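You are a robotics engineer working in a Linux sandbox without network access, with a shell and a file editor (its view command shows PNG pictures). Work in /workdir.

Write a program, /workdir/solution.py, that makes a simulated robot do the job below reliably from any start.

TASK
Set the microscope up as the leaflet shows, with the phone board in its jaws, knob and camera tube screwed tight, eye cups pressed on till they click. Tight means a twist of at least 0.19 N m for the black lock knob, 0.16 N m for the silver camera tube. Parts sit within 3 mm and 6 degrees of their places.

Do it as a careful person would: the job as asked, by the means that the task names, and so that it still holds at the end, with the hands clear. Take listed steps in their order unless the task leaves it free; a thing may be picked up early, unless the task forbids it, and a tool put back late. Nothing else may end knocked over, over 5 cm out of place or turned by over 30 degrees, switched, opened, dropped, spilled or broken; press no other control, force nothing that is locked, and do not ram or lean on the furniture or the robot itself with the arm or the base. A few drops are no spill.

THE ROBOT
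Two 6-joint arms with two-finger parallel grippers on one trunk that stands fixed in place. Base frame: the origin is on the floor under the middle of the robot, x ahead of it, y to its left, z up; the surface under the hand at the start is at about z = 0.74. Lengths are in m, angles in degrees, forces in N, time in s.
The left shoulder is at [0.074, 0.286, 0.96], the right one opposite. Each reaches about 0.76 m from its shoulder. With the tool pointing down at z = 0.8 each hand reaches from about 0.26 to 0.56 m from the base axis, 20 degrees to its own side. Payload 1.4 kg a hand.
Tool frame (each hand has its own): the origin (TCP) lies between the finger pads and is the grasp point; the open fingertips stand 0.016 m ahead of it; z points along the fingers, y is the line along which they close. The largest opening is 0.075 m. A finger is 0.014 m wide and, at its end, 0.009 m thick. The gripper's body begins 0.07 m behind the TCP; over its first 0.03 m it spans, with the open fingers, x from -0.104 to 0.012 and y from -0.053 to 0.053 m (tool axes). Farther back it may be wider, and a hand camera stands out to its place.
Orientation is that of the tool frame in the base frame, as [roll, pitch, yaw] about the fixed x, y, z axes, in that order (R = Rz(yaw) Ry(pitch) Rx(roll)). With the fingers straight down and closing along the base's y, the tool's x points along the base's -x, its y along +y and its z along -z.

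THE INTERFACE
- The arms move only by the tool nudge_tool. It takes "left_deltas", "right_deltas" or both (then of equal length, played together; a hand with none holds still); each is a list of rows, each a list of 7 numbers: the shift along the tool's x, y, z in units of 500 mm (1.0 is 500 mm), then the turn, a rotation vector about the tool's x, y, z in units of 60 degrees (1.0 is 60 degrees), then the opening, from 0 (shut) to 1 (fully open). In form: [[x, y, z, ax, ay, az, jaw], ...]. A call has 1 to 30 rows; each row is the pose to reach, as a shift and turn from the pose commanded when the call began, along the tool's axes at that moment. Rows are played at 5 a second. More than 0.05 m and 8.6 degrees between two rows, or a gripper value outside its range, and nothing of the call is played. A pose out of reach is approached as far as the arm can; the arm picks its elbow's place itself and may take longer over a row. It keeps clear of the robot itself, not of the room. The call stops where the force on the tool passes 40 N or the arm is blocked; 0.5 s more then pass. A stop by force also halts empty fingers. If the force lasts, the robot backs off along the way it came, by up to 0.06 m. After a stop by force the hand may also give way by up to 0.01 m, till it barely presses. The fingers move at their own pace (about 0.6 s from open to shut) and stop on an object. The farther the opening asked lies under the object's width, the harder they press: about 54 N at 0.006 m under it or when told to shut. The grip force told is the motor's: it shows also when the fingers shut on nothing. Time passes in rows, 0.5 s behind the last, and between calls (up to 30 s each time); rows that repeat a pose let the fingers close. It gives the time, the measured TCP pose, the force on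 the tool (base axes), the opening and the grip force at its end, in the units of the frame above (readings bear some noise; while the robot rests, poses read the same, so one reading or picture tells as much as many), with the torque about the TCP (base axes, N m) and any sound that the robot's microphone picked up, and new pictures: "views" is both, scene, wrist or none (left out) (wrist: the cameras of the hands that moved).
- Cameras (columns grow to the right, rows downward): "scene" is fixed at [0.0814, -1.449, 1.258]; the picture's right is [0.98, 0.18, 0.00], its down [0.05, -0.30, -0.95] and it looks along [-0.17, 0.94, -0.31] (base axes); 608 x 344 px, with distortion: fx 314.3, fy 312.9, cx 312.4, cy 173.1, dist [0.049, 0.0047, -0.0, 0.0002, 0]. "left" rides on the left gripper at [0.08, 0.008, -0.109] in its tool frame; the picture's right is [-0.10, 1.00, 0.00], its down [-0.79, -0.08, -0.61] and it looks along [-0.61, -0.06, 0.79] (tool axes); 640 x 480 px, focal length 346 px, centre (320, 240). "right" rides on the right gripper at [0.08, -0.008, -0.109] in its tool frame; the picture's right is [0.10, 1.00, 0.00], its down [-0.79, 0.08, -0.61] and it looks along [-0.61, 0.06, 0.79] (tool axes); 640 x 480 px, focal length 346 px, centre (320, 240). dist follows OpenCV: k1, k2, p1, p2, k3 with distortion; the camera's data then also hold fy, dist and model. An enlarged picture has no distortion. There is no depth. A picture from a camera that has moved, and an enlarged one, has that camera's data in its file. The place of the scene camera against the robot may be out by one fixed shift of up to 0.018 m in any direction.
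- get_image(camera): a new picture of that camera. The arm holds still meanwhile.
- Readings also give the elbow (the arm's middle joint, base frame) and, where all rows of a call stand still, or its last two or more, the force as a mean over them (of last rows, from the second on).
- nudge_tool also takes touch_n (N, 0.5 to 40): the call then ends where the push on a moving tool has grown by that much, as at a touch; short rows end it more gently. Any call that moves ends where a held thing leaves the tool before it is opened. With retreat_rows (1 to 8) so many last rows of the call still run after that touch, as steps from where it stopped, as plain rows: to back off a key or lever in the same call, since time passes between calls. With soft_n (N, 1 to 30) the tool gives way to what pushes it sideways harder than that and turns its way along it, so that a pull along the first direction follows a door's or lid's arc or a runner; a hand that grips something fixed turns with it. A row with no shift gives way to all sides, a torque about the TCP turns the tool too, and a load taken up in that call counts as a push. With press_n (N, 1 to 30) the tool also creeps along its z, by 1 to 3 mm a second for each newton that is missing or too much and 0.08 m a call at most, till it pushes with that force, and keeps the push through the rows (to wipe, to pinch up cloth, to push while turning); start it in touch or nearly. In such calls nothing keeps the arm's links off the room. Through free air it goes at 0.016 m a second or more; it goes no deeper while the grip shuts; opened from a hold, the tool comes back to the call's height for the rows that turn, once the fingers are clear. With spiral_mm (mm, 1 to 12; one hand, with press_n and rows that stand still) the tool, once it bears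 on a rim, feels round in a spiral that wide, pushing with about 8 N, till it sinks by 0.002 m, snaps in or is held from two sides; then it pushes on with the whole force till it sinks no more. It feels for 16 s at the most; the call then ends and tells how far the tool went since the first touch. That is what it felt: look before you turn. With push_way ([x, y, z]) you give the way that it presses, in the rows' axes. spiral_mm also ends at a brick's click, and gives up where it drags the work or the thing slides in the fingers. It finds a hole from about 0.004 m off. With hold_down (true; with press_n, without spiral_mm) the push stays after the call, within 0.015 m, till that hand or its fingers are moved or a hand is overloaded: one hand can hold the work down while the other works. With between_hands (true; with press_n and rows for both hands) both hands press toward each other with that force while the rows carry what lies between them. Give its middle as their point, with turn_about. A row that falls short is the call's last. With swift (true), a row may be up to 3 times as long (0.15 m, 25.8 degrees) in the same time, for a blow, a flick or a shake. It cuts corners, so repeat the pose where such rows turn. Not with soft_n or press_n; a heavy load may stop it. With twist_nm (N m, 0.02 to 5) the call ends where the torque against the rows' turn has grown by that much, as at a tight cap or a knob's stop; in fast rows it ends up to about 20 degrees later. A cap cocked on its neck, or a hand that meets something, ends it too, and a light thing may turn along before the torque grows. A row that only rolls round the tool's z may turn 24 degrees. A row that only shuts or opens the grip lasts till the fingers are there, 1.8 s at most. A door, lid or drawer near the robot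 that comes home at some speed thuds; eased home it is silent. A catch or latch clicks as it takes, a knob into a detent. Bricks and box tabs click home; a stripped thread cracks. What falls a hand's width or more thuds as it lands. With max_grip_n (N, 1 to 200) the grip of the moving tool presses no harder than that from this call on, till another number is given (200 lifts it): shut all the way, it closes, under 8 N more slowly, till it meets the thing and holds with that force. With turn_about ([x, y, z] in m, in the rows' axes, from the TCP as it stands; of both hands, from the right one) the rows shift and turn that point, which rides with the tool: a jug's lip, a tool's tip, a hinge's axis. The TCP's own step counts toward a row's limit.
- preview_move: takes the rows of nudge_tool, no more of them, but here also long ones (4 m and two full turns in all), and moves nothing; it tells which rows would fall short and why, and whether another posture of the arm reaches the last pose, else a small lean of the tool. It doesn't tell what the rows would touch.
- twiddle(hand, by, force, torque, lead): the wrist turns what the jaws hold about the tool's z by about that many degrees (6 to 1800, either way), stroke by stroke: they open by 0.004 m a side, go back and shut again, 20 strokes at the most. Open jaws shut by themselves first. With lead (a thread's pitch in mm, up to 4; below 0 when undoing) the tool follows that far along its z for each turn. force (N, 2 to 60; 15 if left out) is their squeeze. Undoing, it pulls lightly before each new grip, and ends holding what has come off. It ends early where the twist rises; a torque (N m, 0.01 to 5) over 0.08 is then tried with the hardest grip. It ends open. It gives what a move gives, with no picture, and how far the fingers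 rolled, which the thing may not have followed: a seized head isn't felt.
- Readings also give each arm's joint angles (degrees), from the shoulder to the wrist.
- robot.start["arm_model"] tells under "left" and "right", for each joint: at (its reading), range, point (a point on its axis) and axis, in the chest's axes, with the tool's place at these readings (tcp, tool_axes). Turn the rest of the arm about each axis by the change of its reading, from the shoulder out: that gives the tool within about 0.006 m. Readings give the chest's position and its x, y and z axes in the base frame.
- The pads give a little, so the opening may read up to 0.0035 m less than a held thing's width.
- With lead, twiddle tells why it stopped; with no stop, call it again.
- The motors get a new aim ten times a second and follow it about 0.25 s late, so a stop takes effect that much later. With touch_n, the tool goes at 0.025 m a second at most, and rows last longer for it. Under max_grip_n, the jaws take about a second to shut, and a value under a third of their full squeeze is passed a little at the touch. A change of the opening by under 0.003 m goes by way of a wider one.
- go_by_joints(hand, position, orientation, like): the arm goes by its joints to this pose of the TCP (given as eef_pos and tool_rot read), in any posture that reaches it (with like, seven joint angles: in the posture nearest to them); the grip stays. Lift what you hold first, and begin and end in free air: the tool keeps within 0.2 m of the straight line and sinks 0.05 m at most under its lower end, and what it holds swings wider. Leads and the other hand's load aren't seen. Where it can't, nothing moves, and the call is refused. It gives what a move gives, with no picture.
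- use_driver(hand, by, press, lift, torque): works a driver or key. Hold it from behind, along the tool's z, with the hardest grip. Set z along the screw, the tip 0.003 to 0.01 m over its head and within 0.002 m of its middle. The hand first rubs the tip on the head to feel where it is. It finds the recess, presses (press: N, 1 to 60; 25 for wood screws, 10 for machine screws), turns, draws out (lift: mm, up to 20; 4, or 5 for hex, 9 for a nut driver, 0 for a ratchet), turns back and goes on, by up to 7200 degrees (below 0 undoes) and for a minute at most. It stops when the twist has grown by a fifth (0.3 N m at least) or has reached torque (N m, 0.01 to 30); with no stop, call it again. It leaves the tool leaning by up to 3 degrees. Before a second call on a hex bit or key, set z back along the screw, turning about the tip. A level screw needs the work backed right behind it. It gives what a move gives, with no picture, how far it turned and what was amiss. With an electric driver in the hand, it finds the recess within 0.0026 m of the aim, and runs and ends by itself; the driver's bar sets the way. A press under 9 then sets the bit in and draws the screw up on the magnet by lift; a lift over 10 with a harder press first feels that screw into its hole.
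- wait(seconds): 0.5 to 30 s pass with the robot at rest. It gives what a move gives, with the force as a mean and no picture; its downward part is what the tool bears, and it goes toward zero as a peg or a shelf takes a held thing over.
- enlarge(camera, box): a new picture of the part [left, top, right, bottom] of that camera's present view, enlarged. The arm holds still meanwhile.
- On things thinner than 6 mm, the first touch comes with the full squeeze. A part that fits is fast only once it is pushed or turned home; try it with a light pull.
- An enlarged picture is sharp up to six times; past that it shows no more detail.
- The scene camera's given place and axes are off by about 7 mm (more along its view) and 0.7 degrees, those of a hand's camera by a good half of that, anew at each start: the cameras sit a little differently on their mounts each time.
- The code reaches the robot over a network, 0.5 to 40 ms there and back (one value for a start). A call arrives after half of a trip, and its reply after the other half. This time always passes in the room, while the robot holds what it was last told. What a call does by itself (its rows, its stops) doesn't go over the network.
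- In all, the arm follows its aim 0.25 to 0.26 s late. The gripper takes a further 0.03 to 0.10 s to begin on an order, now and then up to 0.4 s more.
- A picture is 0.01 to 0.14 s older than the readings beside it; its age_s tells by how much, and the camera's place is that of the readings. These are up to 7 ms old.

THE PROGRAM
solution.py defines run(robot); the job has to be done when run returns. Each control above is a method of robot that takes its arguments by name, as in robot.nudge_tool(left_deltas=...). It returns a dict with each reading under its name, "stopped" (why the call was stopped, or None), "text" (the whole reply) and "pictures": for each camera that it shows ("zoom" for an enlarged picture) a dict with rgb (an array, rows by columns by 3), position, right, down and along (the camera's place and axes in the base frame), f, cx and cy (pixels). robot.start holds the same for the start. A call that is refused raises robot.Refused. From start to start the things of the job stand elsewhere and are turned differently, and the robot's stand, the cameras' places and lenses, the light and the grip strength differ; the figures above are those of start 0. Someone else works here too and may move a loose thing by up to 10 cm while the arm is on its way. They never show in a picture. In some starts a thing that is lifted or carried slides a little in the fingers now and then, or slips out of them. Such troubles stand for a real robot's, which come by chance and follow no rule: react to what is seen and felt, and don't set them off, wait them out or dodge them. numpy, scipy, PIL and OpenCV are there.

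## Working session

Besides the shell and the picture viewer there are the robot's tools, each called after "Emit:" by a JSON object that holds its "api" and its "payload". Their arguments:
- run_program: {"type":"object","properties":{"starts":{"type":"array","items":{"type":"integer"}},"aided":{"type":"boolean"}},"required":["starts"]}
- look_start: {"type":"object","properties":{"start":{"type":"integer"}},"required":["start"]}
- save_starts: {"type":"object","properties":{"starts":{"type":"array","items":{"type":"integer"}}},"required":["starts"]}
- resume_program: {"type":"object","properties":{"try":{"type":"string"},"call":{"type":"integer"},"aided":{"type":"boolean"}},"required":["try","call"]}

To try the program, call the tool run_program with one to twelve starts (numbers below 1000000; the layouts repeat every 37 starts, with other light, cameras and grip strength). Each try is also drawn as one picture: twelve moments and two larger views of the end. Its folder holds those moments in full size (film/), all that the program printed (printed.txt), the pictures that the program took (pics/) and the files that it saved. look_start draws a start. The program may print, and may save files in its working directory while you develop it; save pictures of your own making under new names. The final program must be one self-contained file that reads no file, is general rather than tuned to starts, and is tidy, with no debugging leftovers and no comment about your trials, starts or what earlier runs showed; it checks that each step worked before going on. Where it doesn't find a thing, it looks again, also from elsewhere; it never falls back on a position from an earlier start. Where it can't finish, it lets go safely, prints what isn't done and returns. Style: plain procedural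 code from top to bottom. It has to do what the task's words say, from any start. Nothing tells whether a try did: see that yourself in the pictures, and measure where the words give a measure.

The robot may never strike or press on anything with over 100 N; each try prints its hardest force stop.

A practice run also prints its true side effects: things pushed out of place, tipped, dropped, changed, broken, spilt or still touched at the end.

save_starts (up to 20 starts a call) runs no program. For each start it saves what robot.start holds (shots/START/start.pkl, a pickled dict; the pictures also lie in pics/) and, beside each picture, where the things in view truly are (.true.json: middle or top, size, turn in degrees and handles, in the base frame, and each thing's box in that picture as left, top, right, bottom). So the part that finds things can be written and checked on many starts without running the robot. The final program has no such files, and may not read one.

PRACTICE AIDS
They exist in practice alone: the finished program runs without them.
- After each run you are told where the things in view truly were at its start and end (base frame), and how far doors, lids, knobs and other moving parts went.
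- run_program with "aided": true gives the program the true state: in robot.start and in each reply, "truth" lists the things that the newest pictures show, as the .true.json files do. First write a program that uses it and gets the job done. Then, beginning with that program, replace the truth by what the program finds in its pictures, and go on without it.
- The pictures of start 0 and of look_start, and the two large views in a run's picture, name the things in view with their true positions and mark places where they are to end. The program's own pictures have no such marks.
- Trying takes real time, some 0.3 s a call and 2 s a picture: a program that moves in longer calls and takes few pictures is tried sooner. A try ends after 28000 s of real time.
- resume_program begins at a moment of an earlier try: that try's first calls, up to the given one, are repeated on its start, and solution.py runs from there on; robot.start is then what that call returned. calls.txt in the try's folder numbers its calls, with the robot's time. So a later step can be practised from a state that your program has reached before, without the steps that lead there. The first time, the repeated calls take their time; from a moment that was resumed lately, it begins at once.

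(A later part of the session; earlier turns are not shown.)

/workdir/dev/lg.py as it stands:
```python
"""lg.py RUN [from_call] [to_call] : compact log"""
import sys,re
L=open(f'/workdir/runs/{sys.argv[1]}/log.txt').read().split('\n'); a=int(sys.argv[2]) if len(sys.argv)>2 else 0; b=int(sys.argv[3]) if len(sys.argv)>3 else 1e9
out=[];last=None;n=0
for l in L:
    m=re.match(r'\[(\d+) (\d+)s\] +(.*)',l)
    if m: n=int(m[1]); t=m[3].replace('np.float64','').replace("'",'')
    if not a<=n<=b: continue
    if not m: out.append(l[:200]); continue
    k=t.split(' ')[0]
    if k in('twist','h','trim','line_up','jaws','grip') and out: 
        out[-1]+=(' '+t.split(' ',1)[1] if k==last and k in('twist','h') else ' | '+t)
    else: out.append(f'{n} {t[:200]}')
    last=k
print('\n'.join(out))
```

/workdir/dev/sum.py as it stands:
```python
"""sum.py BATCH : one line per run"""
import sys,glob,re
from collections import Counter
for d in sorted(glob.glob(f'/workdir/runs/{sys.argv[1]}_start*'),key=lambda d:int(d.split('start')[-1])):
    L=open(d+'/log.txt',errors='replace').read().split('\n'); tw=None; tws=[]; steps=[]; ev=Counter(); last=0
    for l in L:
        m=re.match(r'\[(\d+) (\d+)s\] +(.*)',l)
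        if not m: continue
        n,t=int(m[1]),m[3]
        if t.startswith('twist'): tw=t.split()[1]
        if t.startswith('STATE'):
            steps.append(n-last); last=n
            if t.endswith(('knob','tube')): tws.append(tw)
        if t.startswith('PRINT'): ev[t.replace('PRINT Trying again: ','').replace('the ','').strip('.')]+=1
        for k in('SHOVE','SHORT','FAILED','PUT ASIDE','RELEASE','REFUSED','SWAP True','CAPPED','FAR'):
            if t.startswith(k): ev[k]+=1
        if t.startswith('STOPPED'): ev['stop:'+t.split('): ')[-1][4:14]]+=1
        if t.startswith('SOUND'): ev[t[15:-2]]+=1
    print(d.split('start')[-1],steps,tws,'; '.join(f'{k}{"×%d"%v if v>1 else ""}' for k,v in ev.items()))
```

Emit:
{"api": "run_program", "payload": {"starts": [73,88,86,77,74,75,78,79,80,81,83,84]}}

```text
start 73: the program ran to its end; ended at 2233 s after 850 calls; force stops 0; side effects: none; picture: runs/048_start73/film.png
truly, at the start (base frame, m): microscope base middle [0.438, -0.072, 0.773], turned 99.0 degrees; white stage plate middle [0.424, -0.258, 0.745], turned -99.0 degrees; brown board jaw middle [0.405, 0.371, 0.753], turned 99.0 degrees; spot lamp middle [0.48, 0.434, 0.749], turned 100.0 degrees; brown board jaw middle [0.313, 0.3, 0.753], turned -153.0 degrees; spot lamp middle [0.619, -0.012, 0.749], turned 75.0 degrees; green phone board middle [0.488, -0.475, 0.754], turned -70.0 degrees; square column middle [0.626, 0.176, 0.817], turned 111.0 degrees; black spacer sleeve middle [0.656, -0.305, 0.764], turned -120.0 degrees; blue focus arm middle [0.637, -0.483, 0.765], turned 83.0 degrees; binocular body middle [0.538, -0.282, 0.802], turned -101.0 degrees; eyepiece middle [0.446, 0.244, 0.771], turned -90.0 degrees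; eyepiece middle [0.619, 0.106, 0.766], turned -2.0 degrees; red eyepiece camera middle [0.634, 0.428, 0.768], turned 66.0 degrees; black lock knob middle [0.503, -0.388, 0.749], turned 125.0 degrees; rubber eye cup middle [0.386, 0.327, 0.747], turned -103.0 degrees
truly, at the end (base frame, m): microscope base middle [0.438, -0.072, 0.773], turned 99.0 degrees; white stage plate middle [0.471, -0.067, 0.765], turned -81.0 degrees; brown board jaw middle [0.465, -0.028, 0.774], turned 99.0 degrees; brown board jaw middle [0.477, -0.105, 0.774], turned -82.0 degrees; spot lamp middle [0.43, -0.146, 0.801], turned 99.0 degrees; green phone board middle [0.471, -0.066, 0.781], turned 99.0 degrees; black spacer sleeve middle [0.368, -0.082, 0.83], turned -81.0 degrees; blue focus arm middle [0.428, -0.073, 0.878], turned 99.0 degrees; binocular body middle [0.473, -0.066, 0.89], turned 99.0 degrees; eyepiece middle [0.51, -0.029, 0.949], turned -82.0 degrees; eyepiece middle [0.52, -0.089, 0.949], turned -54.0 degrees; red eyepiece camera middle [0.453, -0.069, 0.959], turned 16.0 degrees; black lock knob middle [0.369, -0.083, 0.914], turned -43.0 degrees; rubber eye cup middle [0.522, -0.028, 0.973], turned -11.0 degrees; rubber eye cup middle [0.532, -0.087, 0.973], turned 144.0 degrees; silver camera tube middle [0.453, -0.069, 0.936], turned -86.0 degrees
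truly, parts that move: red mailer right inner wall turns from 90 (shut) to 0 (open) degrees: 0 at the start, 0 to 0 on the way, 0 at the end

start 88: the program ran to its end; ended at 2352 s after 812 calls; force stops 0; side effects: none; picture: runs/048_start88/film.png
truly, at the start (base frame, m): microscope base middle [0.415, -0.187, 0.773], turned -121.0 degrees; white stage plate middle [0.258, -0.428, 0.745], turned -82.0 degrees; spot lamp middle [0.534, 0.229, 0.749], turned 177.0 degrees; brown board jaw middle [0.228, -0.005, 0.75], turned -149.0 degrees; spot lamp middle [0.6, -0.198, 0.749], turned -150.0 degrees; green phone board middle [0.265, -0.552, 0.754], turned -66.0 degrees; square column middle [0.455, 0.07, 0.822], turned -90.0 degrees; black spacer sleeve middle [0.565, -0.376, 0.764], turned 5.0 degrees; blue focus arm middle [0.508, -0.566, 0.765], turned 44.0 degrees; binocular body middle [0.381, -0.402, 0.802], turned -2.0 degrees; eyepiece middle [0.429, 0.209, 0.766], turned 109.0 degrees; eyepiece middle [0.608, 0.053, 0.766], turned 37.0 degrees; red eyepiece camera middle [0.37, 0.07, 0.773], turned -90.0 degrees; black lock knob middle [0.386, -0.511, 0.749], turned -98.0 degrees; rubber eye cup middle [0.361, 0.225, 0.747], turned -170.0 degrees; rubber eye cup middle [0.453, 0.267, 0.747], turned 165.0 degrees
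truly, at the end (base frame, m): microscope base middle [0.415, -0.187, 0.773], turned -121.0 degrees; white stage plate middle [0.386, -0.17, 0.765], turned 59.0 degrees; brown board jaw middle [0.407, -0.137, 0.774], turned 59.0 degrees; spot lamp middle [0.395, -0.259, 0.801], turned -121.0 degrees; brown board jaw middle [0.366, -0.203, 0.774], turned -121.0 degrees; spot lamp middle [0.469, -0.136, 0.801], turned -121.0 degrees; green phone board middle [0.387, -0.17, 0.781], turned -121.0 degrees; black spacer sleeve middle [0.476, -0.224, 0.83], turned 58.0 degrees; blue focus arm middle [0.425, -0.193, 0.878], turned -121.0 degrees; binocular body middle [0.385, -0.168, 0.89], turned -123.0 degrees; eyepiece middle [0.365, -0.12, 0.949], turned 128.0 degrees; eyepiece middle [0.333, -0.17, 0.948], turned -89.0 degrees; red eyepiece camera middle [0.402, -0.178, 0.959], turned -126.0 degrees; black lock knob middle [0.475, -0.224, 0.914], turned 60.0 degrees; rubber eye cup middle [0.355, -0.113, 0.973], turned -167.0 degrees; rubber eye cup middle [0.323, -0.164, 0.973], turned -48.0 degrees
truly, parts that move: red mailer right front ear turns from 90 (shut) to 0 (open) degrees: -0 at the start, -0 to -0 on the way, -0 at the end; red mailer right inner wall turns from 90 (shut) to 0 (open) degrees: 0 at the start, 0 to 0 on the way, 0 at the end

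start 86: the program ran to its end; ended at 2133 s after 839 calls; force stops 0; side effects: none; picture: runs/048_start86/film.png
truly, at the start (base frame, m): microscope base middle [0.521, -0.024, 0.773], turned 11.0 degrees; white stage plate middle [0.303, -0.203, 0.745], turned -98.0 degrees; brown board jaw middle [0.409, 0.391, 0.759], turned 102.0 degrees; spot lamp middle [0.579, 0.289, 0.749], turned 36.0 degrees; brown board jaw middle [0.585, 0.188, 0.753], turned 33.0 degrees; spot lamp middle [0.611, 0.417, 0.749], turned 0.0 degrees; green phone board middle [0.31, -0.396, 0.754], turned -64.0 degrees; square column middle [0.674, 0.3, 0.817], turned 122.0 degrees; black spacer sleeve middle [0.546, -0.26, 0.764], turned -29.0 degrees; blue focus arm middle [0.483, -0.45, 0.765], turned -82.0 degrees; binocular body middle [0.427, -0.247, 0.802], turned -47.0 degrees; eyepiece middle [0.32, 0.428, 0.766], turned -35.0 degrees; eyepiece middle [0.334, -0.033, 0.766], turned 149.0 degrees; red eyepiece camera middle [0.414, 0.229, 0.773], turned -88.0 degrees; black lock knob middle [0.636, -0.298, 0.749], turned 104.0 degrees; rubber eye cup middle [0.413, 0.394, 0.747], turned -65.0 degrees
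truly, at the end (base frame, m): microscope base middle [0.521, -0.024, 0.773], turned 11.0 degrees; white stage plate middle [0.528, -0.057, 0.765], turned -169.0 degrees; brown board jaw middle [0.49, -0.065, 0.774], turned -170.0 degrees; spot lamp middle [0.588, 0.009, 0.801], turned 11.0 degrees; brown board jaw middle [0.566, -0.05, 0.774], turned 11.0 degrees; spot lamp middle [0.447, -0.018, 0.801], turned 11.0 degrees; green phone board middle [0.529, -0.058, 0.781], turned 11.0 degrees; black spacer sleeve middle [0.508, 0.046, 0.83], turned 11.0 degrees; blue focus arm middle [0.519, -0.013, 0.878], turned 11.0 degrees; binocular body middle [0.528, -0.059, 0.89], turned 10.0 degrees; eyepiece middle [0.505, -0.106, 0.949], turned -163.0 degrees; eyepiece middle [0.564, -0.095, 0.949], turned 156.0 degrees; red eyepiece camera middle [0.524, -0.039, 0.959], turned -121.0 degrees; black lock knob middle [0.508, 0.045, 0.914], turned 134.0 degrees; rubber eye cup middle [0.508, -0.118, 0.973], turned 50.0 degrees; rubber eye cup middle [0.566, -0.107, 0.973], turned 42.0 degrees

start 77: the program ran to its end; ended at 1985 s after 727 calls; force stops 0; side effects: none; picture: runs/048_start77/film.png
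truly, at the start (base frame, m): microscope base middle [0.403, -0.05, 0.773], turned -90.0 degrees; white stage plate middle [0.338, -0.223, 0.745], turned -8.0 degrees; brown board jaw middle [0.42, 0.073, 0.753], turned -84.0 degrees; spot lamp middle [0.351, 0.477, 0.749], turned 63.0 degrees; brown board jaw middle [0.552, 0.072, 0.75], turned -175.0 degrees; spot lamp middle [0.287, 0.268, 0.749], turned -122.0 degrees; green phone board middle [0.287, -0.312, 0.754], turned -94.0 degrees; square column middle [0.563, 0.428, 0.817], turned 155.0 degrees; black spacer sleeve middle [0.559, -0.206, 0.764], turned -141.0 degrees; blue focus arm middle [0.483, -0.363, 0.765], turned 45.0 degrees; binocular body middle [0.582, -0.102, 0.802], turned 5.0 degrees; eyepiece middle [0.291, 0.354, 0.766], turned 41.0 degrees; eyepiece middle [0.443, 0.367, 0.766], turned 89.0 degrees; red eyepiece camera middle [0.658, 0.313, 0.768], turned -2.0 degrees; black lock knob middle [0.477, -0.216, 0.749], turned 133.0 degrees; rubber eye cup middle [0.597, 0.22, 0.747], turned 149.0 degrees
truly, at the end (base frame, m): microscope base middle [0.404, -0.05, 0.773], turned -90.0 degrees; white stage plate middle [0.37, -0.05, 0.765], turned 90.0 degrees; brown board jaw middle [0.37, -0.089, 0.774], turned -91.0 degrees; spot lamp middle [0.423, -0.122, 0.801], turned -90.0 degrees; brown board jaw middle [0.37, -0.011, 0.774], turned 90.0 degrees; spot lamp middle [0.423, 0.022, 0.801], turned -90.0 degrees; green phone board middle [0.371, -0.05, 0.781], turned -90.0 degrees; black spacer sleeve middle [0.475, -0.05, 0.83], turned -90.0 degrees; blue focus arm middle [0.414, -0.05, 0.878], turned -90.0 degrees; binocular body middle [0.368, -0.05, 0.89], turned -91.0 degrees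; eyepiece middle [0.326, -0.019, 0.949], turned -102.0 degrees; eyepiece middle [0.325, -0.079, 0.948], turned 0.0 degrees; red eyepiece camera middle [0.388, -0.05, 0.959], turned -66.0 degrees; black lock knob middle [0.474, -0.05, 0.914], turned -166.0 degrees; rubber eye cup middle [0.314, -0.019, 0.973], turned 15.0 degrees; rubber eye cup middle [0.313, -0.079, 0.973], turned 162.0 degrees

start 74: the program ran to its end; ended at 1832 s after 699 calls; force stops 0; side effects: none; picture: runs/048_start74/film.png
truly, at the start (base frame, m): microscope base middle [0.422, -0.122, 0.773], turned -92.0 degrees; white stage plate middle [0.222, -0.313, 0.745], turned -73.0 degrees; brown board jaw middle [0.28, 0.381, 0.753], turned -1.0 degrees; spot lamp middle [0.511, 0.251, 0.749], turned -88.0 degrees; brown board jaw middle [0.248, -0.186, 0.753], turned 45.0 degrees; spot lamp middle [0.33, 0.323, 0.749], turned 129.0 degrees; green phone board middle [0.334, -0.42, 0.754], turned -118.0 degrees; square column middle [0.181, 0.217, 0.817], turned -151.0 degrees; black spacer sleeve middle [0.46, -0.279, 0.764], turned -47.0 degrees; blue focus arm middle [0.487, -0.45, 0.765], turned -154.0 degrees; binocular body middle [0.359, -0.29, 0.802], turned -90.0 degrees; eyepiece middle [0.498, 0.338, 0.766], turned -73.0 degrees; eyepiece middle [0.283, -0.017, 0.766], turned -175.0 degrees; red eyepiece camera middle [0.527, 0.024, 0.768], turned 121.0 degrees; black lock knob middle [0.225, -0.098, 0.749], turned 159.0 degrees; rubber eye cup middle [0.608, 0.078, 0.747], turned 1.0 degrees
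truly, at the end (base frame, m): microscope base middle [0.422, -0.122, 0.773], turned -92.0 degrees; white stage plate middle [0.389, -0.121, 0.765], turned 88.0 degrees; brown board jaw middle [0.39, -0.081, 0.774], turned 88.0 degrees; spot lamp middle [0.444, -0.051, 0.801], turned -92.0 degrees; brown board jaw middle [0.388, -0.16, 0.774], turned -93.0 degrees; spot lamp middle [0.439, -0.194, 0.801], turned -92.0 degrees; green phone board middle [0.39, -0.12, 0.781], turned -92.0 degrees; black spacer sleeve middle [0.493, -0.125, 0.83], turned -92.0 degrees; blue focus arm middle [0.433, -0.123, 0.878], turned -92.0 degrees; binocular body middle [0.387, -0.12, 0.89], turned -93.0 degrees; eyepiece middle [0.346, -0.088, 0.949], turned 43.0 degrees; eyepiece middle [0.343, -0.148, 0.948], turned 54.0 degrees; red eyepiece camera middle [0.407, -0.121, 0.959], turned 145.0 degrees; black lock knob middle [0.492, -0.125, 0.914], turned -45.0 degrees; rubber eye cup middle [0.33, -0.148, 0.973], turned -84.0 degrees; rubber eye cup middle [0.334, -0.088, 0.973], turned -44.0 degrees

start 75: the program ran to its end; ended at 2952 s after 1246 calls; force stops 0; side effects: none; picture: runs/048_start75/film.png
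truly, at the start (base frame, m): microscope base middle [0.484, -0.18, 0.773], turned -89.0 degrees; white stage plate middle [0.353, -0.365, 0.745], turned -102.0 degrees; brown board jaw middle [0.411, -0.035, 0.753], turned 11.0 degrees; spot lamp middle [0.703, 0.11, 0.749], turned -47.0 degrees; brown board jaw middle [0.496, 0.28, 0.753], turned -38.0 degrees; spot lamp middle [0.581, 0.09, 0.759], turned -88.0 degrees; green phone board middle [0.338, -0.482, 0.754], turned -85.0 degrees; square column middle [0.376, 0.349, 0.817], turned -122.0 degrees; black spacer sleeve middle [0.478, -0.503, 0.764], turned -52.0 degrees; blue focus arm middle [0.625, -0.518, 0.765], turned -66.0 degrees; binocular body middle [0.494, -0.364, 0.802], turned -72.0 degrees; eyepiece middle [0.391, 0.244, 0.766], turned 176.0 degrees; eyepiece middle [0.639, -0.114, 0.766], turned 116.0 degrees; red eyepiece camera middle [0.599, 0.18, 0.768], turned -11.0 degrees; black lock knob middle [0.619, -0.396, 0.749], turned -90.0 degrees; rubber eye cup middle [0.67, 0.373, 0.747], turned 56.0 degrees
truly, at the end (base frame, m): microscope base middle [0.484, -0.18, 0.773], turned -89.0 degrees; white stage plate middle [0.451, -0.18, 0.765], turned 91.0 degrees; brown board jaw middle [0.451, -0.141, 0.774], turned 91.0 degrees; brown board jaw middle [0.452, -0.219, 0.774], turned -88.0 degrees; spot lamp middle [0.505, -0.252, 0.801], turned -89.0 degrees; green phone board middle [0.451, -0.18, 0.781], turned -89.0 degrees; black spacer sleeve middle [0.556, -0.179, 0.83], turned -89.0 degrees; blue focus arm middle [0.495, -0.18, 0.878], turned -89.0 degrees; binocular body middle [0.449, -0.181, 0.89], turned -88.0 degrees; eyepiece middle [0.407, -0.212, 0.949], turned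 -160.0 degrees; eyepiece middle [0.405, -0.152, 0.949], turned -108.0 degrees; red eyepiece camera middle [0.469, -0.18, 0.959], turned -144.0 degrees; black lock knob middle [0.554, -0.179, 0.916], turned -42.0 degrees; rubber eye cup middle [0.395, -0.213, 0.973], turned -20.0 degrees; rubber eye cup middle [0.393, -0.153, 0.973], turned -40.0 degrees; silver camera tube middle [0.469, -0.18, 0.936], turned -49.0 degrees

start 78: the program ran to its end; ended at 1948 s after 728 calls; force stops 0; side effects: none; picture: runs/048_start78/film.png
truly, at the start (base frame, m): microscope base middle [0.334, -0.116, 0.773], turned 91.0 degrees; white stage plate middle [0.271, -0.326, 0.745], turned -93.0 degrees; spot lamp middle [0.5, 0.026, 0.749], turned -62.0 degrees; brown board jaw middle [0.516, 0.132, 0.753], turned 19.0 degrees; spot lamp middle [0.579, -0.042, 0.749], turned 23.0 degrees; green phone board middle [0.321, -0.472, 0.754], turned -116.0 degrees; square column middle [0.63, 0.179, 0.817], turned 116.0 degrees; black spacer sleeve middle [0.584, -0.232, 0.764], turned 118.0 degrees; blue focus arm middle [0.544, -0.469, 0.765], turned -73.0 degrees; binocular body middle [0.446, -0.301, 0.802], turned -90.0 degrees; eyepiece middle [0.295, 0.341, 0.766], turned -150.0 degrees; eyepiece middle [0.378, 0.309, 0.766], turned 15.0 degrees; red eyepiece camera middle [0.508, -0.096, 0.768], turned -167.0 degrees; black lock knob middle [0.356, -0.39, 0.749], turned -17.0 degrees; rubber eye cup middle [0.281, 0.4, 0.747], turned 10.0 degrees; rubber eye cup middle [0.526, 0.334, 0.747], turned 174.0 degrees
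truly, at the end (base frame, m): microscope base middle [0.334, -0.116, 0.773], turned 91.0 degrees; white stage plate middle [0.367, -0.115, 0.765], turned 91.0 degrees; spot lamp middle [0.316, -0.188, 0.801], turned 91.0 degrees; brown board jaw middle [0.368, -0.154, 0.774], turned -89.0 degrees; green phone board middle [0.367, -0.114, 0.781], turned 91.0 degrees; black spacer sleeve middle [0.263, -0.117, 0.83], turned -89.0 degrees; blue focus arm middle [0.323, -0.116, 0.878], turned 91.0 degrees; binocular body middle [0.37, -0.114, 0.89], turned 91.0 degrees; rubber eye cup middle [0.424, -0.083, 0.973], turned 91.0 degrees; return label middle [0.421, 0.585, 0.815], turned -90.0 degrees; board stand middle [0.322, -0.473, 0.746], turned -117.0 degrees; label feeder middle [0.466, 0.585, 0.777], turned -90.0 degrees
truly, parts that move: red mailer right inner wall turns from 90 (shut) to 0 (open) degrees: 0 at the start, 0 to 0 on the way, 0 at the end

start 79: the program ran to its end; ended at 2213 s after 813 calls; force stops 0; side effects: none; picture: runs/048_start79/film.png
truly, at the start (base frame, m): microscope base middle [0.409, -0.129, 0.773], turned 178.0 degrees; white stage plate middle [0.315, -0.322, 0.745], turned -84.0 degrees; brown board jaw middle [0.341, 0.375, 0.753], turned -12.0 degrees; spot lamp middle [0.617, 0.206, 0.749], turned -136.0 degrees; brown board jaw middle [0.561, 0.122, 0.75], turned -117.0 degrees; spot lamp middle [0.558, 0.051, 0.749], turned 72.0 degrees; green phone board middle [0.283, -0.471, 0.754], turned -89.0 degrees; square column middle [0.418, 0.379, 0.817], turned -64.0 degrees; black spacer sleeve middle [0.475, -0.439, 0.764], turned -13.0 degrees; blue focus arm middle [0.68, -0.495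, 0.765], turned 80.0 degrees; binocular body middle [0.459, -0.336, 0.802], turned -95.0 degrees; eyepiece middle [0.42, 0.2, 0.771], turned -90.0 degrees; eyepiece middle [0.579, -0.085, 0.766], turned 5.0 degrees; red eyepiece camera middle [0.589, -0.016, 0.768], turned 165.0 degrees; rubber eye cup middle [0.473, 0.304, 0.747], turned 88.0 degrees; silver camera tube middle [0.368, 0.276, 0.757], turned 149.0 degrees
truly, at the end (base frame, m): microscope base middle [0.409, -0.129, 0.773], turned 178.0 degrees; white stage plate middle [0.41, -0.095, 0.765], turned -2.0 degrees; brown board jaw middle [0.449, -0.096, 0.774], turned -1.0 degrees; spot lamp middle [0.48, -0.151, 0.801], turned 178.0 degrees; spot lamp middle [0.336, -0.145, 0.801], turned 178.0 degrees; green phone board middle [0.41, -0.095, 0.781], turned 178.0 degrees; black spacer sleeve middle [0.406, -0.2, 0.83], turned -3.0 degrees; blue focus arm middle [0.409, -0.139, 0.878], turned 178.0 degrees; binocular body middle [0.411, -0.093, 0.89], turned 177.0 degrees; eyepiece middle [0.444, -0.052, 0.949], turned 54.0 degrees; eyepiece middle [0.384, -0.048, 0.949], turned 0.0 degrees; red eyepiece camera middle [0.411, -0.112, 0.959], turned 150.0 degrees; black lock knob middle [0.406, -0.199, 0.914], turned 109.0 degrees; rubber eye cup middle [0.445, -0.04, 0.973], turned -137.0 degrees; rubber eye cup middle [0.385, -0.036, 0.973], turned 108.0 degrees; silver camera tube middle [0.41, -0.113, 0.936], turned 148.0 degrees
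truly, parts that move: red mailer right inner wall turns from 90 (shut) to 0 (open) degrees: 0 at the start, 0 to 0 on the way, 0 at the end

start 80: the program ran to its end; ended at 1875 s after 707 calls; force stops 0; side effects: none; picture: runs/048_start80/film.png
truly, at the start (base frame, m): microscope base middle [0.271, -0.123, 0.773], turned -93.0 degrees; white stage plate middle [0.215, -0.298, 0.745], turned -94.0 degrees; spot lamp middle [0.391, 0.021, 0.749], turned -66.0 degrees; spot lamp middle [0.495, -0.114, 0.749], turned 64.0 degrees; green phone board middle [0.296, -0.378, 0.754], turned -96.0 degrees; black spacer sleeve middle [0.572, -0.45, 0.764], turned 86.0 degrees; blue focus arm middle [0.36, -0.499, 0.765], turned -81.0 degrees; binocular body middle [0.407, -0.362, 0.802], turned -63.0 degrees; eyepiece middle [0.233, 0.015, 0.766], turned -110.0 degrees; eyepiece middle [0.513, 0.381, 0.766], turned -47.0 degrees; red eyepiece camera middle [0.517, 0.272, 0.768], turned 66.0 degrees; black lock knob middle [0.549, -0.357, 0.749], turned -89.0 degrees; rubber eye cup middle [0.508, 0.163, 0.747], turned -153.0 degrees; rubber eye cup middle [0.315, 0.397, 0.747], turned 133.0 degrees; silver camera tube middle [0.404, 0.37, 0.757], turned 132.0 degrees; packing insert middle [0.32, 0.17, 0.75], turned -90.0 degrees
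truly, at the end (base frame, m): microscope base middle [0.271, -0.123, 0.773], turned -93.0 degrees; white stage plate middle [0.238, -0.121, 0.765], turned -93.0 degrees; brown board jaw middle [0.236, -0.16, 0.774], turned -93.0 degrees; spot lamp middle [0.294, -0.052, 0.801], turned -93.0 degrees; brown board jaw middle [0.24, -0.082, 0.774], turned 87.0 degrees; spot lamp middle [0.287, -0.196, 0.801], turned -93.0 degrees; green phone board middle [0.238, -0.122, 0.781], turned -93.0 degrees; black spacer sleeve middle [0.342, -0.127, 0.83], turned -93.0 degrees; blue focus arm middle [0.282, -0.124, 0.878], turned -93.0 degrees; binocular body middle [0.236, -0.121, 0.89], turned -94.0 degrees; red eyepiece camera middle [0.255, -0.122, 0.959], turned -7.0 degrees; rubber eye cup middle [0.179, -0.146, 0.973], turned 56.0 degrees; rubber eye cup middle [0.183, -0.087, 0.973], turned 114.0 degrees; silver camera tube middle [0.256, -0.122, 0.936], turned 25.0 degrees; return label middle [0.37, 0.585, 0.815], turned -90.0 degrees; label feeder middle [0.416, 0.585, 0.777], turned -90.0 degrees

start 81: the program ran to its end; ended at 3097 s after 1281 calls; force stops 0; side effects: ms cup2 is still touched; picture: runs/048_start81/film.png
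truly, at the start (base frame, m): microscope base middle [0.453, -0.15, 0.773], turned -90.0 degrees; white stage plate middle [0.397, -0.328, 0.745], turned -70.0 degrees; brown board jaw middle [0.364, 0.261, 0.753], turned 15.0 degrees; spot lamp middle [0.433, 0.277, 0.749], turned 110.0 degrees; brown board jaw middle [0.538, 0.34, 0.753], turned -162.0 degrees; spot lamp middle [0.369, -0.022, 0.749], turned -10.0 degrees; green phone board middle [0.412, -0.485, 0.754], turned -68.0 degrees; square column middle [0.623, 0.055, 0.817], turned 134.0 degrees; black spacer sleeve middle [0.652, -0.173, 0.764], turned 152.0 degrees; blue focus arm middle [0.554, -0.512, 0.765], turned 49.0 degrees; binocular body middle [0.529, -0.35, 0.802], turned -166.0 degrees; eyepiece middle [0.335, 0.099, 0.766], turned 137.0 degrees; eyepiece middle [0.472, 0.339, 0.766], turned 30.0 degrees; red eyepiece camera middle [0.63, 0.215, 0.768], turned 45.0 degrees; black lock knob middle [0.423, -0.582, 0.749], turned 108.0 degrees; rubber eye cup middle [0.388, 0.395, 0.747], turned -91.0 degrees
truly, at the end (base frame, m): microscope base middle [0.454, -0.15, 0.773], turned -90.0 degrees; white stage plate middle [0.42, -0.15, 0.765], turned 90.0 degrees; brown board jaw middle [0.42, -0.189, 0.774], turned -90.0 degrees; spot lamp middle [0.473, -0.222, 0.801], turned -90.0 degrees; brown board jaw middle [0.42, -0.111, 0.774], turned 90.0 degrees; spot lamp middle [0.473, -0.078, 0.801], turned -90.0 degrees; green phone board middle [0.421, -0.15, 0.781], turned -90.0 degrees; square column middle [0.525, -0.15, 0.837], turned 90.0 degrees; black spacer sleeve middle [0.525, -0.149, 0.83], turned -90.0 degrees; blue focus arm middle [0.464, -0.15, 0.877], turned -90.0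 degrees; binocular body middle [0.419, -0.15, 0.889], turned -89.0 degrees; eyepiece middle [0.376, -0.181, 0.947], turned -74.0 degrees; eyepiece middle [0.375, -0.121, 0.947], turned 145.0 degrees; red eyepiece camera middle [0.438, -0.15, 0.958], turned 33.0 degrees; black lock knob middle [0.595, -0.162, 0.749], turned -65.0 degrees; rubber eye cup middle [0.363, -0.122, 0.972], turned 67.0 degrees
FAILED knob Trouble('no way was found to bring the knob to its place')
CAPPED

start 83: the program ran to its end; ended at 1580 s after 635 calls; force stops 1, the hardest at 40 N; side effects: none; picture: runs/048_start83/film.png
truly, at the start (base frame, m): microscope base middle [0.4, -0.174, 0.773], turned -96.0 degrees; white stage plate middle [0.327, -0.375, 0.745], turned -86.0 degrees; brown board jaw middle [0.607, 0.04, 0.753], turned 134.0 degrees; spot lamp middle [0.552, 0.33, 0.749], turned 87.0 degrees; brown board jaw middle [0.611, -0.125, 0.753], turned 146.0 degrees; spot lamp middle [0.581, -0.075, 0.749], turned -32.0 degrees; green phone board middle [0.316, -0.515, 0.754], turned -80.0 degrees; square column middle [0.314, 0.326, 0.817], turned -128.0 degrees; black spacer sleeve middle [0.639, -0.431, 0.764], turned -89.0 degrees; blue focus arm middle [0.491, -0.525, 0.765], turned -68.0 degrees; binocular body middle [0.491, -0.346, 0.802], turned -86.0 degrees; eyepiece middle [0.416, 0.324, 0.766], turned 89.0 degrees; eyepiece middle [0.286, 0.264, 0.766], turned -115.0 degrees; red eyepiece camera middle [0.663, 0.213, 0.768], turned 16.0 degrees; black lock knob middle [0.561, -0.232, 0.749], turned -67.0 degrees; rubber eye cup middle [0.579, 0.162, 0.747], turned -67.0 degrees
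truly, at the end (base frame, m): microscope base middle [0.4, -0.174, 0.773], turned -96.0 degrees; white stage plate middle [0.367, -0.171, 0.765], turned 84.0 degrees; brown board jaw middle [0.371, -0.132, 0.774], turned 84.0 degrees; spot lamp middle [0.426, -0.104, 0.801], turned -96.0 degrees; brown board jaw middle [0.363, -0.21, 0.774], turned -96.0 degrees; spot lamp middle [0.412, -0.247, 0.801], turned -96.0 degrees; green phone board middle [0.367, -0.171, 0.781], turned -96.0 degrees; black spacer sleeve middle [0.471, -0.181, 0.83], turned -96.0 degrees; blue focus arm middle [0.411, -0.175, 0.878], turned -96.0 degrees; binocular body middle [0.365, -0.171, 0.89], turned -95.0 degrees; eyepiece middle [0.325, -0.138, 0.949], turned -154.0 degrees; eyepiece middle [0.32, -0.198, 0.949], turned 81.0 degrees; red eyepiece camera middle [0.385, -0.173, 0.959], turned -20.0 degrees; black lock knob middle [0.47, -0.181, 0.914], turned -28.0 degrees; rubber eye cup middle [0.313, -0.137, 0.973], turned -176.0 degrees; rubber eye cup middle [0.308, -0.197, 0.973], turned 91.0 degrees

start 84: the program ran to its end; ended at 2227 s after 807 calls; force stops 0; side effects: none; picture: runs/048_start84/film.png
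truly, at the start (base frame, m): microscope base middle [0.346, -0.11, 0.773], turned -87.0 degrees; white stage plate middle [0.257, -0.305, 0.745], turned -112.0 degrees; brown board jaw middle [0.465, 0.358, 0.75], turned -144.0 degrees; spot lamp middle [0.212, 0.3, 0.749], turned -121.0 degrees; brown board jaw middle [0.265, 0.026, 0.75], turned -121.0 degrees; spot lamp middle [0.534, -0.048, 0.749], turned -144.0 degrees; green phone board middle [0.258, -0.481, 0.754], turned -85.0 degrees; square column middle [0.53, 0.293, 0.817], turned 40.0 degrees; black spacer sleeve middle [0.499, -0.146, 0.764], turned -70.0 degrees; blue focus arm middle [0.413, -0.465, 0.765], turned -88.0 degrees; binocular body middle [0.391, -0.334, 0.802], turned 114.0 degrees; eyepiece middle [0.537, 0.187, 0.766], turned -14.0 degrees; eyepiece middle [0.371, 0.028, 0.766], turned 98.0 degrees; red eyepiece camera middle [0.529, 0.073, 0.768], turned -154.0 degrees; black lock knob middle [0.601, -0.462, 0.749], turned -44.0 degrees; rubber eye cup middle [0.428, 0.353, 0.747], turned -118.0 degrees
truly, at the end (base frame, m): microscope base middle [0.29, -0.116, 0.773], turned -87.0 degrees; white stage plate middle [0.256, -0.118, 0.765], turned -87.0 degrees; brown board jaw middle [0.254, -0.078, 0.774], turned 94.0 degrees; spot lamp middle [0.306, -0.043, 0.801], turned -87.0 degrees; brown board jaw middle [0.258, -0.157, 0.774], turned -87.0 degrees; spot lamp middle [0.312, -0.187, 0.801], turned -87.0 degrees; green phone board middle [0.256, -0.117, 0.781], turned -87.0 degrees; black spacer sleeve middle [0.361, -0.112, 0.83], turned -87.0 degrees; blue focus arm middle [0.3, -0.115, 0.878], turned -87.0 degrees; binocular body middle [0.254, -0.117, 0.89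], turned -89.0 degrees; black lock knob middle [0.36, -0.113, 0.914], turned -42.0 degrees; rubber eye cup middle [0.2, -0.148, 0.973], turned 138.0 degrees; silver camera tube middle [0.274, -0.116, 0.936], turned 126.0 degrees; board stand middle [0.258, -0.481, 0.746], turned -85.0 degrees; label feeder middle [0.466, 0.585, 0.777], turned -90.0 degrees
```

```bash
cd /workdir; python dev/sum.py 048 2>&1 | cut -c1-400; for s in 73 88 86 77 74 75 78 79 80 81 83 84; do echo -n "$s: "; tail -1 runs/048_start$s/log.txt | cut -c1-20 | tr '\n' ' '; done; echo; python dev/lg.py 048_start81 | awk '/STATE s7 /{f=1} /STATE s8 /{f=0} f' | grep -E "MOVE|PRINT|FOUND|SOUND|RELEASE|SHOVE|ASIDE|STOP|FAR|FAILED" | cut -c1-110 | uniq -f1 | head -50
```

```text
73 [89, 20, 65, 20, 181, 47, 36, 19, 107, 30, 77, 23, 53, 80] ['0.59', '0.45'] FAR×3; sleeve is not where it was; knob is not where it was; stop:torque gre×2; stop:arm was bl; snap×2
74 [87, 22, 92, 33, 93, 35, 16, 15, 105, 23, 76, 18, 41, 39] ['0.59', '0.42'] SHORT; stop:torque gre×2; FAR; body is not where it was; snap×2
75 [109, 32, 52, 16, 295, 37, 16, 19, 459, 17, 92, 16, 36, 47] ['0.60', '0.56'] fingers did not get round lamp; lamp did not go in; RELEASE; PUT ASIDE×3; fingers did not close on cup as they should; lamp is not where it was; SHOVE; stop:torque gre×11; FAR×7; knob does not get tight; knob is tight but not home; snap×2
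77 [77, 18, 70, 19, 94, 17, 33, 17, 99, 115, 67, 19, 42, 36] ['0.60', '0.56'] PUT ASIDE; stop:torque gre×2; SHOVE×6; no way was found to bring body to its place; snap×2
78 [91, 32, 97, 25, 71, 18, 22, 17, 110, 36, 78, 18, 37, 73] ['0.52', '0.63'] knob is not where it was; stop:torque gre×2; body is not where it was; snap×2; cup is not where it was
79 [77, 21, 213, 31, 123, 17, 21, 19, 106, 18, 69, 20, 39, 36] ['0.61', '0.50'] SHOVE×2; fingers did not get round jaw×3; fingers did not close on jaw as they should; jaw is not where it was; lamp is not where it was×2; fingers did not get round lamp; stop:torque gre×2; snap×2
80 [82, 33, 50, 81, 100, 17, 21, 18, 101, 17, 63, 17, 37, 67] ['0.52', '0.46'] SHOVE; stop:torque gre; snap×2
81 [93, 20, 104, 54, 228, 77, 16, 30, 40, 18, 72, 22, 37] [None, '0.48'] fingers did not get round jaw×2; lamp did not go in; PUT ASIDE×2; cup is not where it was; thud; SHOVE×8; no way was found to bring knob to its place×3; FAILED; stop:torque gre; snap; no way was found to bring cup to its place; FAR×39; cup did not go in×5; CAPPED
83 [87, 15, 48, 16, 109, 33, 17, 22, 101, 17, 79, 18, 36, 33] ['0.51', '0.44'] stop:force on t; fingers did not get round arm; stop:torque gre×2; snap×2
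84 [89, 56, 80, 32, 132, 18, 18, 16, 101, 30, 76, 19, 69, 68] ['0.51', '0.61'] stop:held thing×3; plate left fingers; FAR; arm found no free way; base is not where it was; base was not found; stop:torque gre×2; body left fingers; eyepiece left fingers; snap×2
86 [147, 27, 39, 19, 101, 18, 35, 18, 111, 44, 84, 18, 57, 118] ['0.74', '0.42'] stop:torque gre×2; body is not where it was; FAR×2; snap×2
88 [88, 34, 185, 41, 118, 35, 17, 16, 103, 16, 60, 17, 38, 40] ['0.59', '0.46'] SHOVE×4; SHORT×3; FAR×2; PUT ASIDE×2; stop:torque gre×2; snap×2
73: [847 3715s] STATE s1 88: [808 4055s] STATE s1 86: [836 3523s] STATE s1 77: [723 3301s] STATE s1 74: [695 3042s] STATE s1 75: [1243 4578s] STATE s 78: [725 3351s] STATE s1 79: [810 3640s] STATE s1 80: [704 3228s] STATE s1 81: [1282 5402s] CAPPED 83: [631 2690s] STATE s1 84: [804 3653s] STATE s1 
622 MOVE knob (right, (1.4), 445.6 -569.9 rest 0, tilt, 23, -35.0 47.0 90.8 25.5 101.8 26.4)
628 MOVE knob (right, (0.16), goal, tilt, 22, 17.5 43.1 57.0 60.9 90.8 1.5) | grip (0.62, slid, 0.5)
635 SOUND [heard: thud] | jaws 47.5 0.1
657 FOUND knob 605.5 -139.1 748.5 tilt 0
657 MOVE knob None
657 SHOVE knob None
657 PRINT Trying again: no way was found to bring the knob to its place.
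657 MOVE knob None
657 SHOVE knob None
657 PRINT Trying again: no way was found to bring the knob to its place.
657 MOVE knob None
657 SHOVE knob None
657 PRINT Trying again: no way was found to bring the knob to its place.
657 MOVE knob None
657 SHOVE knob None
657 FAILED knob Trouble(no way was found to bring the knob to its place)
```

```bash
cd /workdir; python dev/lg.py 048_start75 | awk '/STATE s7 /{f=1} /STATE s8 /{f=0} f' | grep -v -E "look $" | cut -c1-260 | head -60
```

```text
576 STATE s7 after arm
576 MOVE knob (right, (1.72), 614.1 -417.0 rest 0, tilt, 38, -17.3 66.6 54.0 39.2 54.5 -59.0)
578 look knob 0.81/0.6 [-0.4 0.1 0.1 | -0.1 -0.0 1.6]
579 follow 37.0 off(world) -1.1 0.9 -0.4 ang 0.3 F -8.9 3.6 0.6 | jaws 36.7 55.9
581 follow 30.0 off(world) 0.3 -1.1 -0.7 ang 0.2 F -1.0 -0.4 -2.8 | grip (0.75, slid, 1.1)
582 look knob 0.75/1.6 [-0.1 0.4 -0.5 | 1.4 -0.6 0.1]
582 MOVE knob (right, (0.17), goal, tilt, 36, 13.1 28.4 84.1 30.1 87.0 -2.0) | grip (0.82, slid, 0.3)
584 look base None ; column 0.80/1.9 | line_up miss 0.09
590 follow 6.0 off(world) 0.0 -0.1 6.8 ang 0.4 F 1.3 -1.5 8.9 | h 0.9 0.9 0.9 | jaws 47.7 0.0
593 follow 45.0 off(world) -1.1 -0.7 -1.5 ang 0.1 F -8.2 -4.9 -3.0
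594 look knob 0.66/1.2 [-1.0 0.4 0.1 | 0.1 -1.1 0.3]
594 STROKE right 18 tilt 37
596 look knob 0.64/0.7 [-0.1 -0.2 0.0 | -0.1 0.4 -0.1]
597 follow 37.0 off(world) -1.7 -0.6 -2.3 ang 0.7 F -6.2 -2.7 -1.6 | trim 1.6 -0.0 1.6 jolt 0.0
603 follow 45.0 off(world) -0.4 -0.1 -0.3 ang 0.2 F 5.8 1.8 0.3
605 look knob 0.75/1.8 [-0.2 -0.3 4.8 | 0.6 1.4 -0.4]
606 follow 37.0 off(world) -1.7 -1.0 -1.3 ang 0.5 F -6.5 -1.9 -1.4 | trim 1.3 -1.3 0.9 jolt 0.0
610 STOPPED stopped in row 17 (right hand): the torque grew by the amount asked; the commanded pose is
610 follow 9.7 off(world) 4.6 -3.2 -0.9 ang 8.6 F 4.1 1.9 3.2 | twist -0.17 -0.01 0.13
613 FAR 0.5 1.8 -3.7 4.3 2.9 6.0 None | twist 0.09
614 FAR 0.6 2.1 -4.2 4.7 3.2 6.1 None | twist 0.12
615 FAR 0.6 2.0 -3.9 4.5 3.2 6.0 None | twist 0.11
616 FAR 0.6 2.3 -4.5 4.9 3.3 6.1 None | twist 0.10
617 FAR 0.6 2.5 -5.0 5.3 3.3 6.1 None | twist 0.12
620 follow 45.0 off(world) 0.2 -0.9 -3.4 ang 4.6 F 4.8 1.0 0.5
623 look knob 0.66/1.6 [0.1 -0.3 4.3 | 0.5 1.1 -0.2]
624 follow 37.0 off(world) -1.9 0.6 -0.8 ang 0.2 F -5.6 -1.9 -0.3
629 follow 45.0 off(world) -0.2 -0.2 -0.2 ang 0.2 F 6.0 1.5 1.5
631 look knob 0.64/1.5 [0.1 -0.3 4.4 | 0.2 0.6 -0.4]
632 follow 37.0 off(world) -1.4 -0.5 -1.3 ang 0.3 F -5.3 -2.3 -1.2
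637 follow 45.0 off(world) 0.5 -0.4 -0.1 ang 0.3 F 5.8 1.6 0.8
639 look knob 0.66/1.6 [-0.1 -0.4 4.4 | 0.5 1.1 -0.5]
640 follow 37.0 off(world) -0.8 -0.6 -1.1 ang 0.4 F -6.4 -1.9 -0.7
643 STOPPED stopped in row 17 (right hand): the torque grew by the amount asked; the commanded pose is
643 follow 9.7 off(world) 3.6 -3.4 -0.8 ang 8.1 F 4.1 1.2 4.0 | twist -0.13 -0.01 0.13 0.12 0.14 0.10 0.14 0.14
653 follow 45.0 off(world) -0.5 -0.6 -3.3 ang 3.3 F 5.7 1.5 0.8
656 look knob 0.67/1.5 [-0.2 -0.2 4.0 | 0.5 1.4 -0.3]
657 follow 37.0 off(world) -1.4 -0.2 -0.4 ang 0.3 F -5.1 -1.2 -1.3 | twist 0.15
666 follow 45.0 off(world) -0.6 -0.3 -1.7 ang 0.1 F 5.2 1.3 1.8
668 look knob 0.67/1.3 [-0.0 -0.4 3.3 | 0.5 1.0 -0.9]
669 follow 37.0 off(world) -0.2 -0.6 -0.2 ang 0.2 F -5.6 -2.4 -0.7
674 follow 45.0 off(world) -0.9 0.2 -0.7 ang 0.3 F 5.1 1.2 0.6
676 look knob 0.66/1.3 [-0.2 -0.5 3.4 | 0.5 1.0 -0.5]
677 follow 37.0 off(world) -0.7 0.1 -0.5 ang 0.4 F -5.4 -2.4 -0.9 | twist 0.21 0.13
690 follow 45.0 off(world) -0.7 0.6 -1.5 ang 0.4 F 4.8 1.8 0.2
692 look knob 0.69/1.2 [0.1 -0.4 2.5 | 0.8 1.1 -1.2]
693 follow 37.0 off(world) -0.3 -0.2 -1.0 ang 0.5 F -6.5 -2.2 -1.4
698 follow 45.0 off(world) -1.3 0.1 -1.2 ang 0.3 F 5.2 1.6 1.4
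700 look knob 0.70/1.1 [0.0 -0.5 2.5 | 0.8 0.6 -0.7]
701 follow 37.0 off(world) 0.3 -0.2 -0.1 ang 0.1 F -5.7 -2.1 -0.5
706 follow 45.0 off(world) 0.0 -0.8 -0.9 ang 0.2 F 4.9 2.3 0.2
708 look knob 0.70/1.2 [-0.0 -0.5 2.6 | 0.8 1.4 -0.6]
709 follow 37.0 off(world) 0.3 0.3 -1.5 ang 0.3 F -5.9 -1.6 -1.0
712 STOPPED stopped in row 17 (right hand): the torque grew by the amount asked; the commanded pose is
712 follow 9.7 off(world) 4.1 -4.2 -0.7 ang 6.3 F 5.2 1.9 3.6 | twist -0.13 -0.07 0.11 0.10 0.10 0.10 0.12 0.13
722 follow 45.0 off(world) 0.3 0.2 -4.1 ang 3.8 F 5.6 1.5 1.1
725 look knob 0.71/1.0 [0.2 -0.4 2.1 | 0.4 1.4 -0.3]
726 follow 37.0 off(world) -0.5 -0.7 -0.5 ang 0.3 F -5.7 -1.3 -1.4
731 follow 45.0 off(world) -1.2 -0.0 -1.6 ang 0.3 F 5.7 1.9 1.0
733 look knob 0.70/0.9 [0.1 -0.5 2.3 | 0.2 0.8 -0.3]
```

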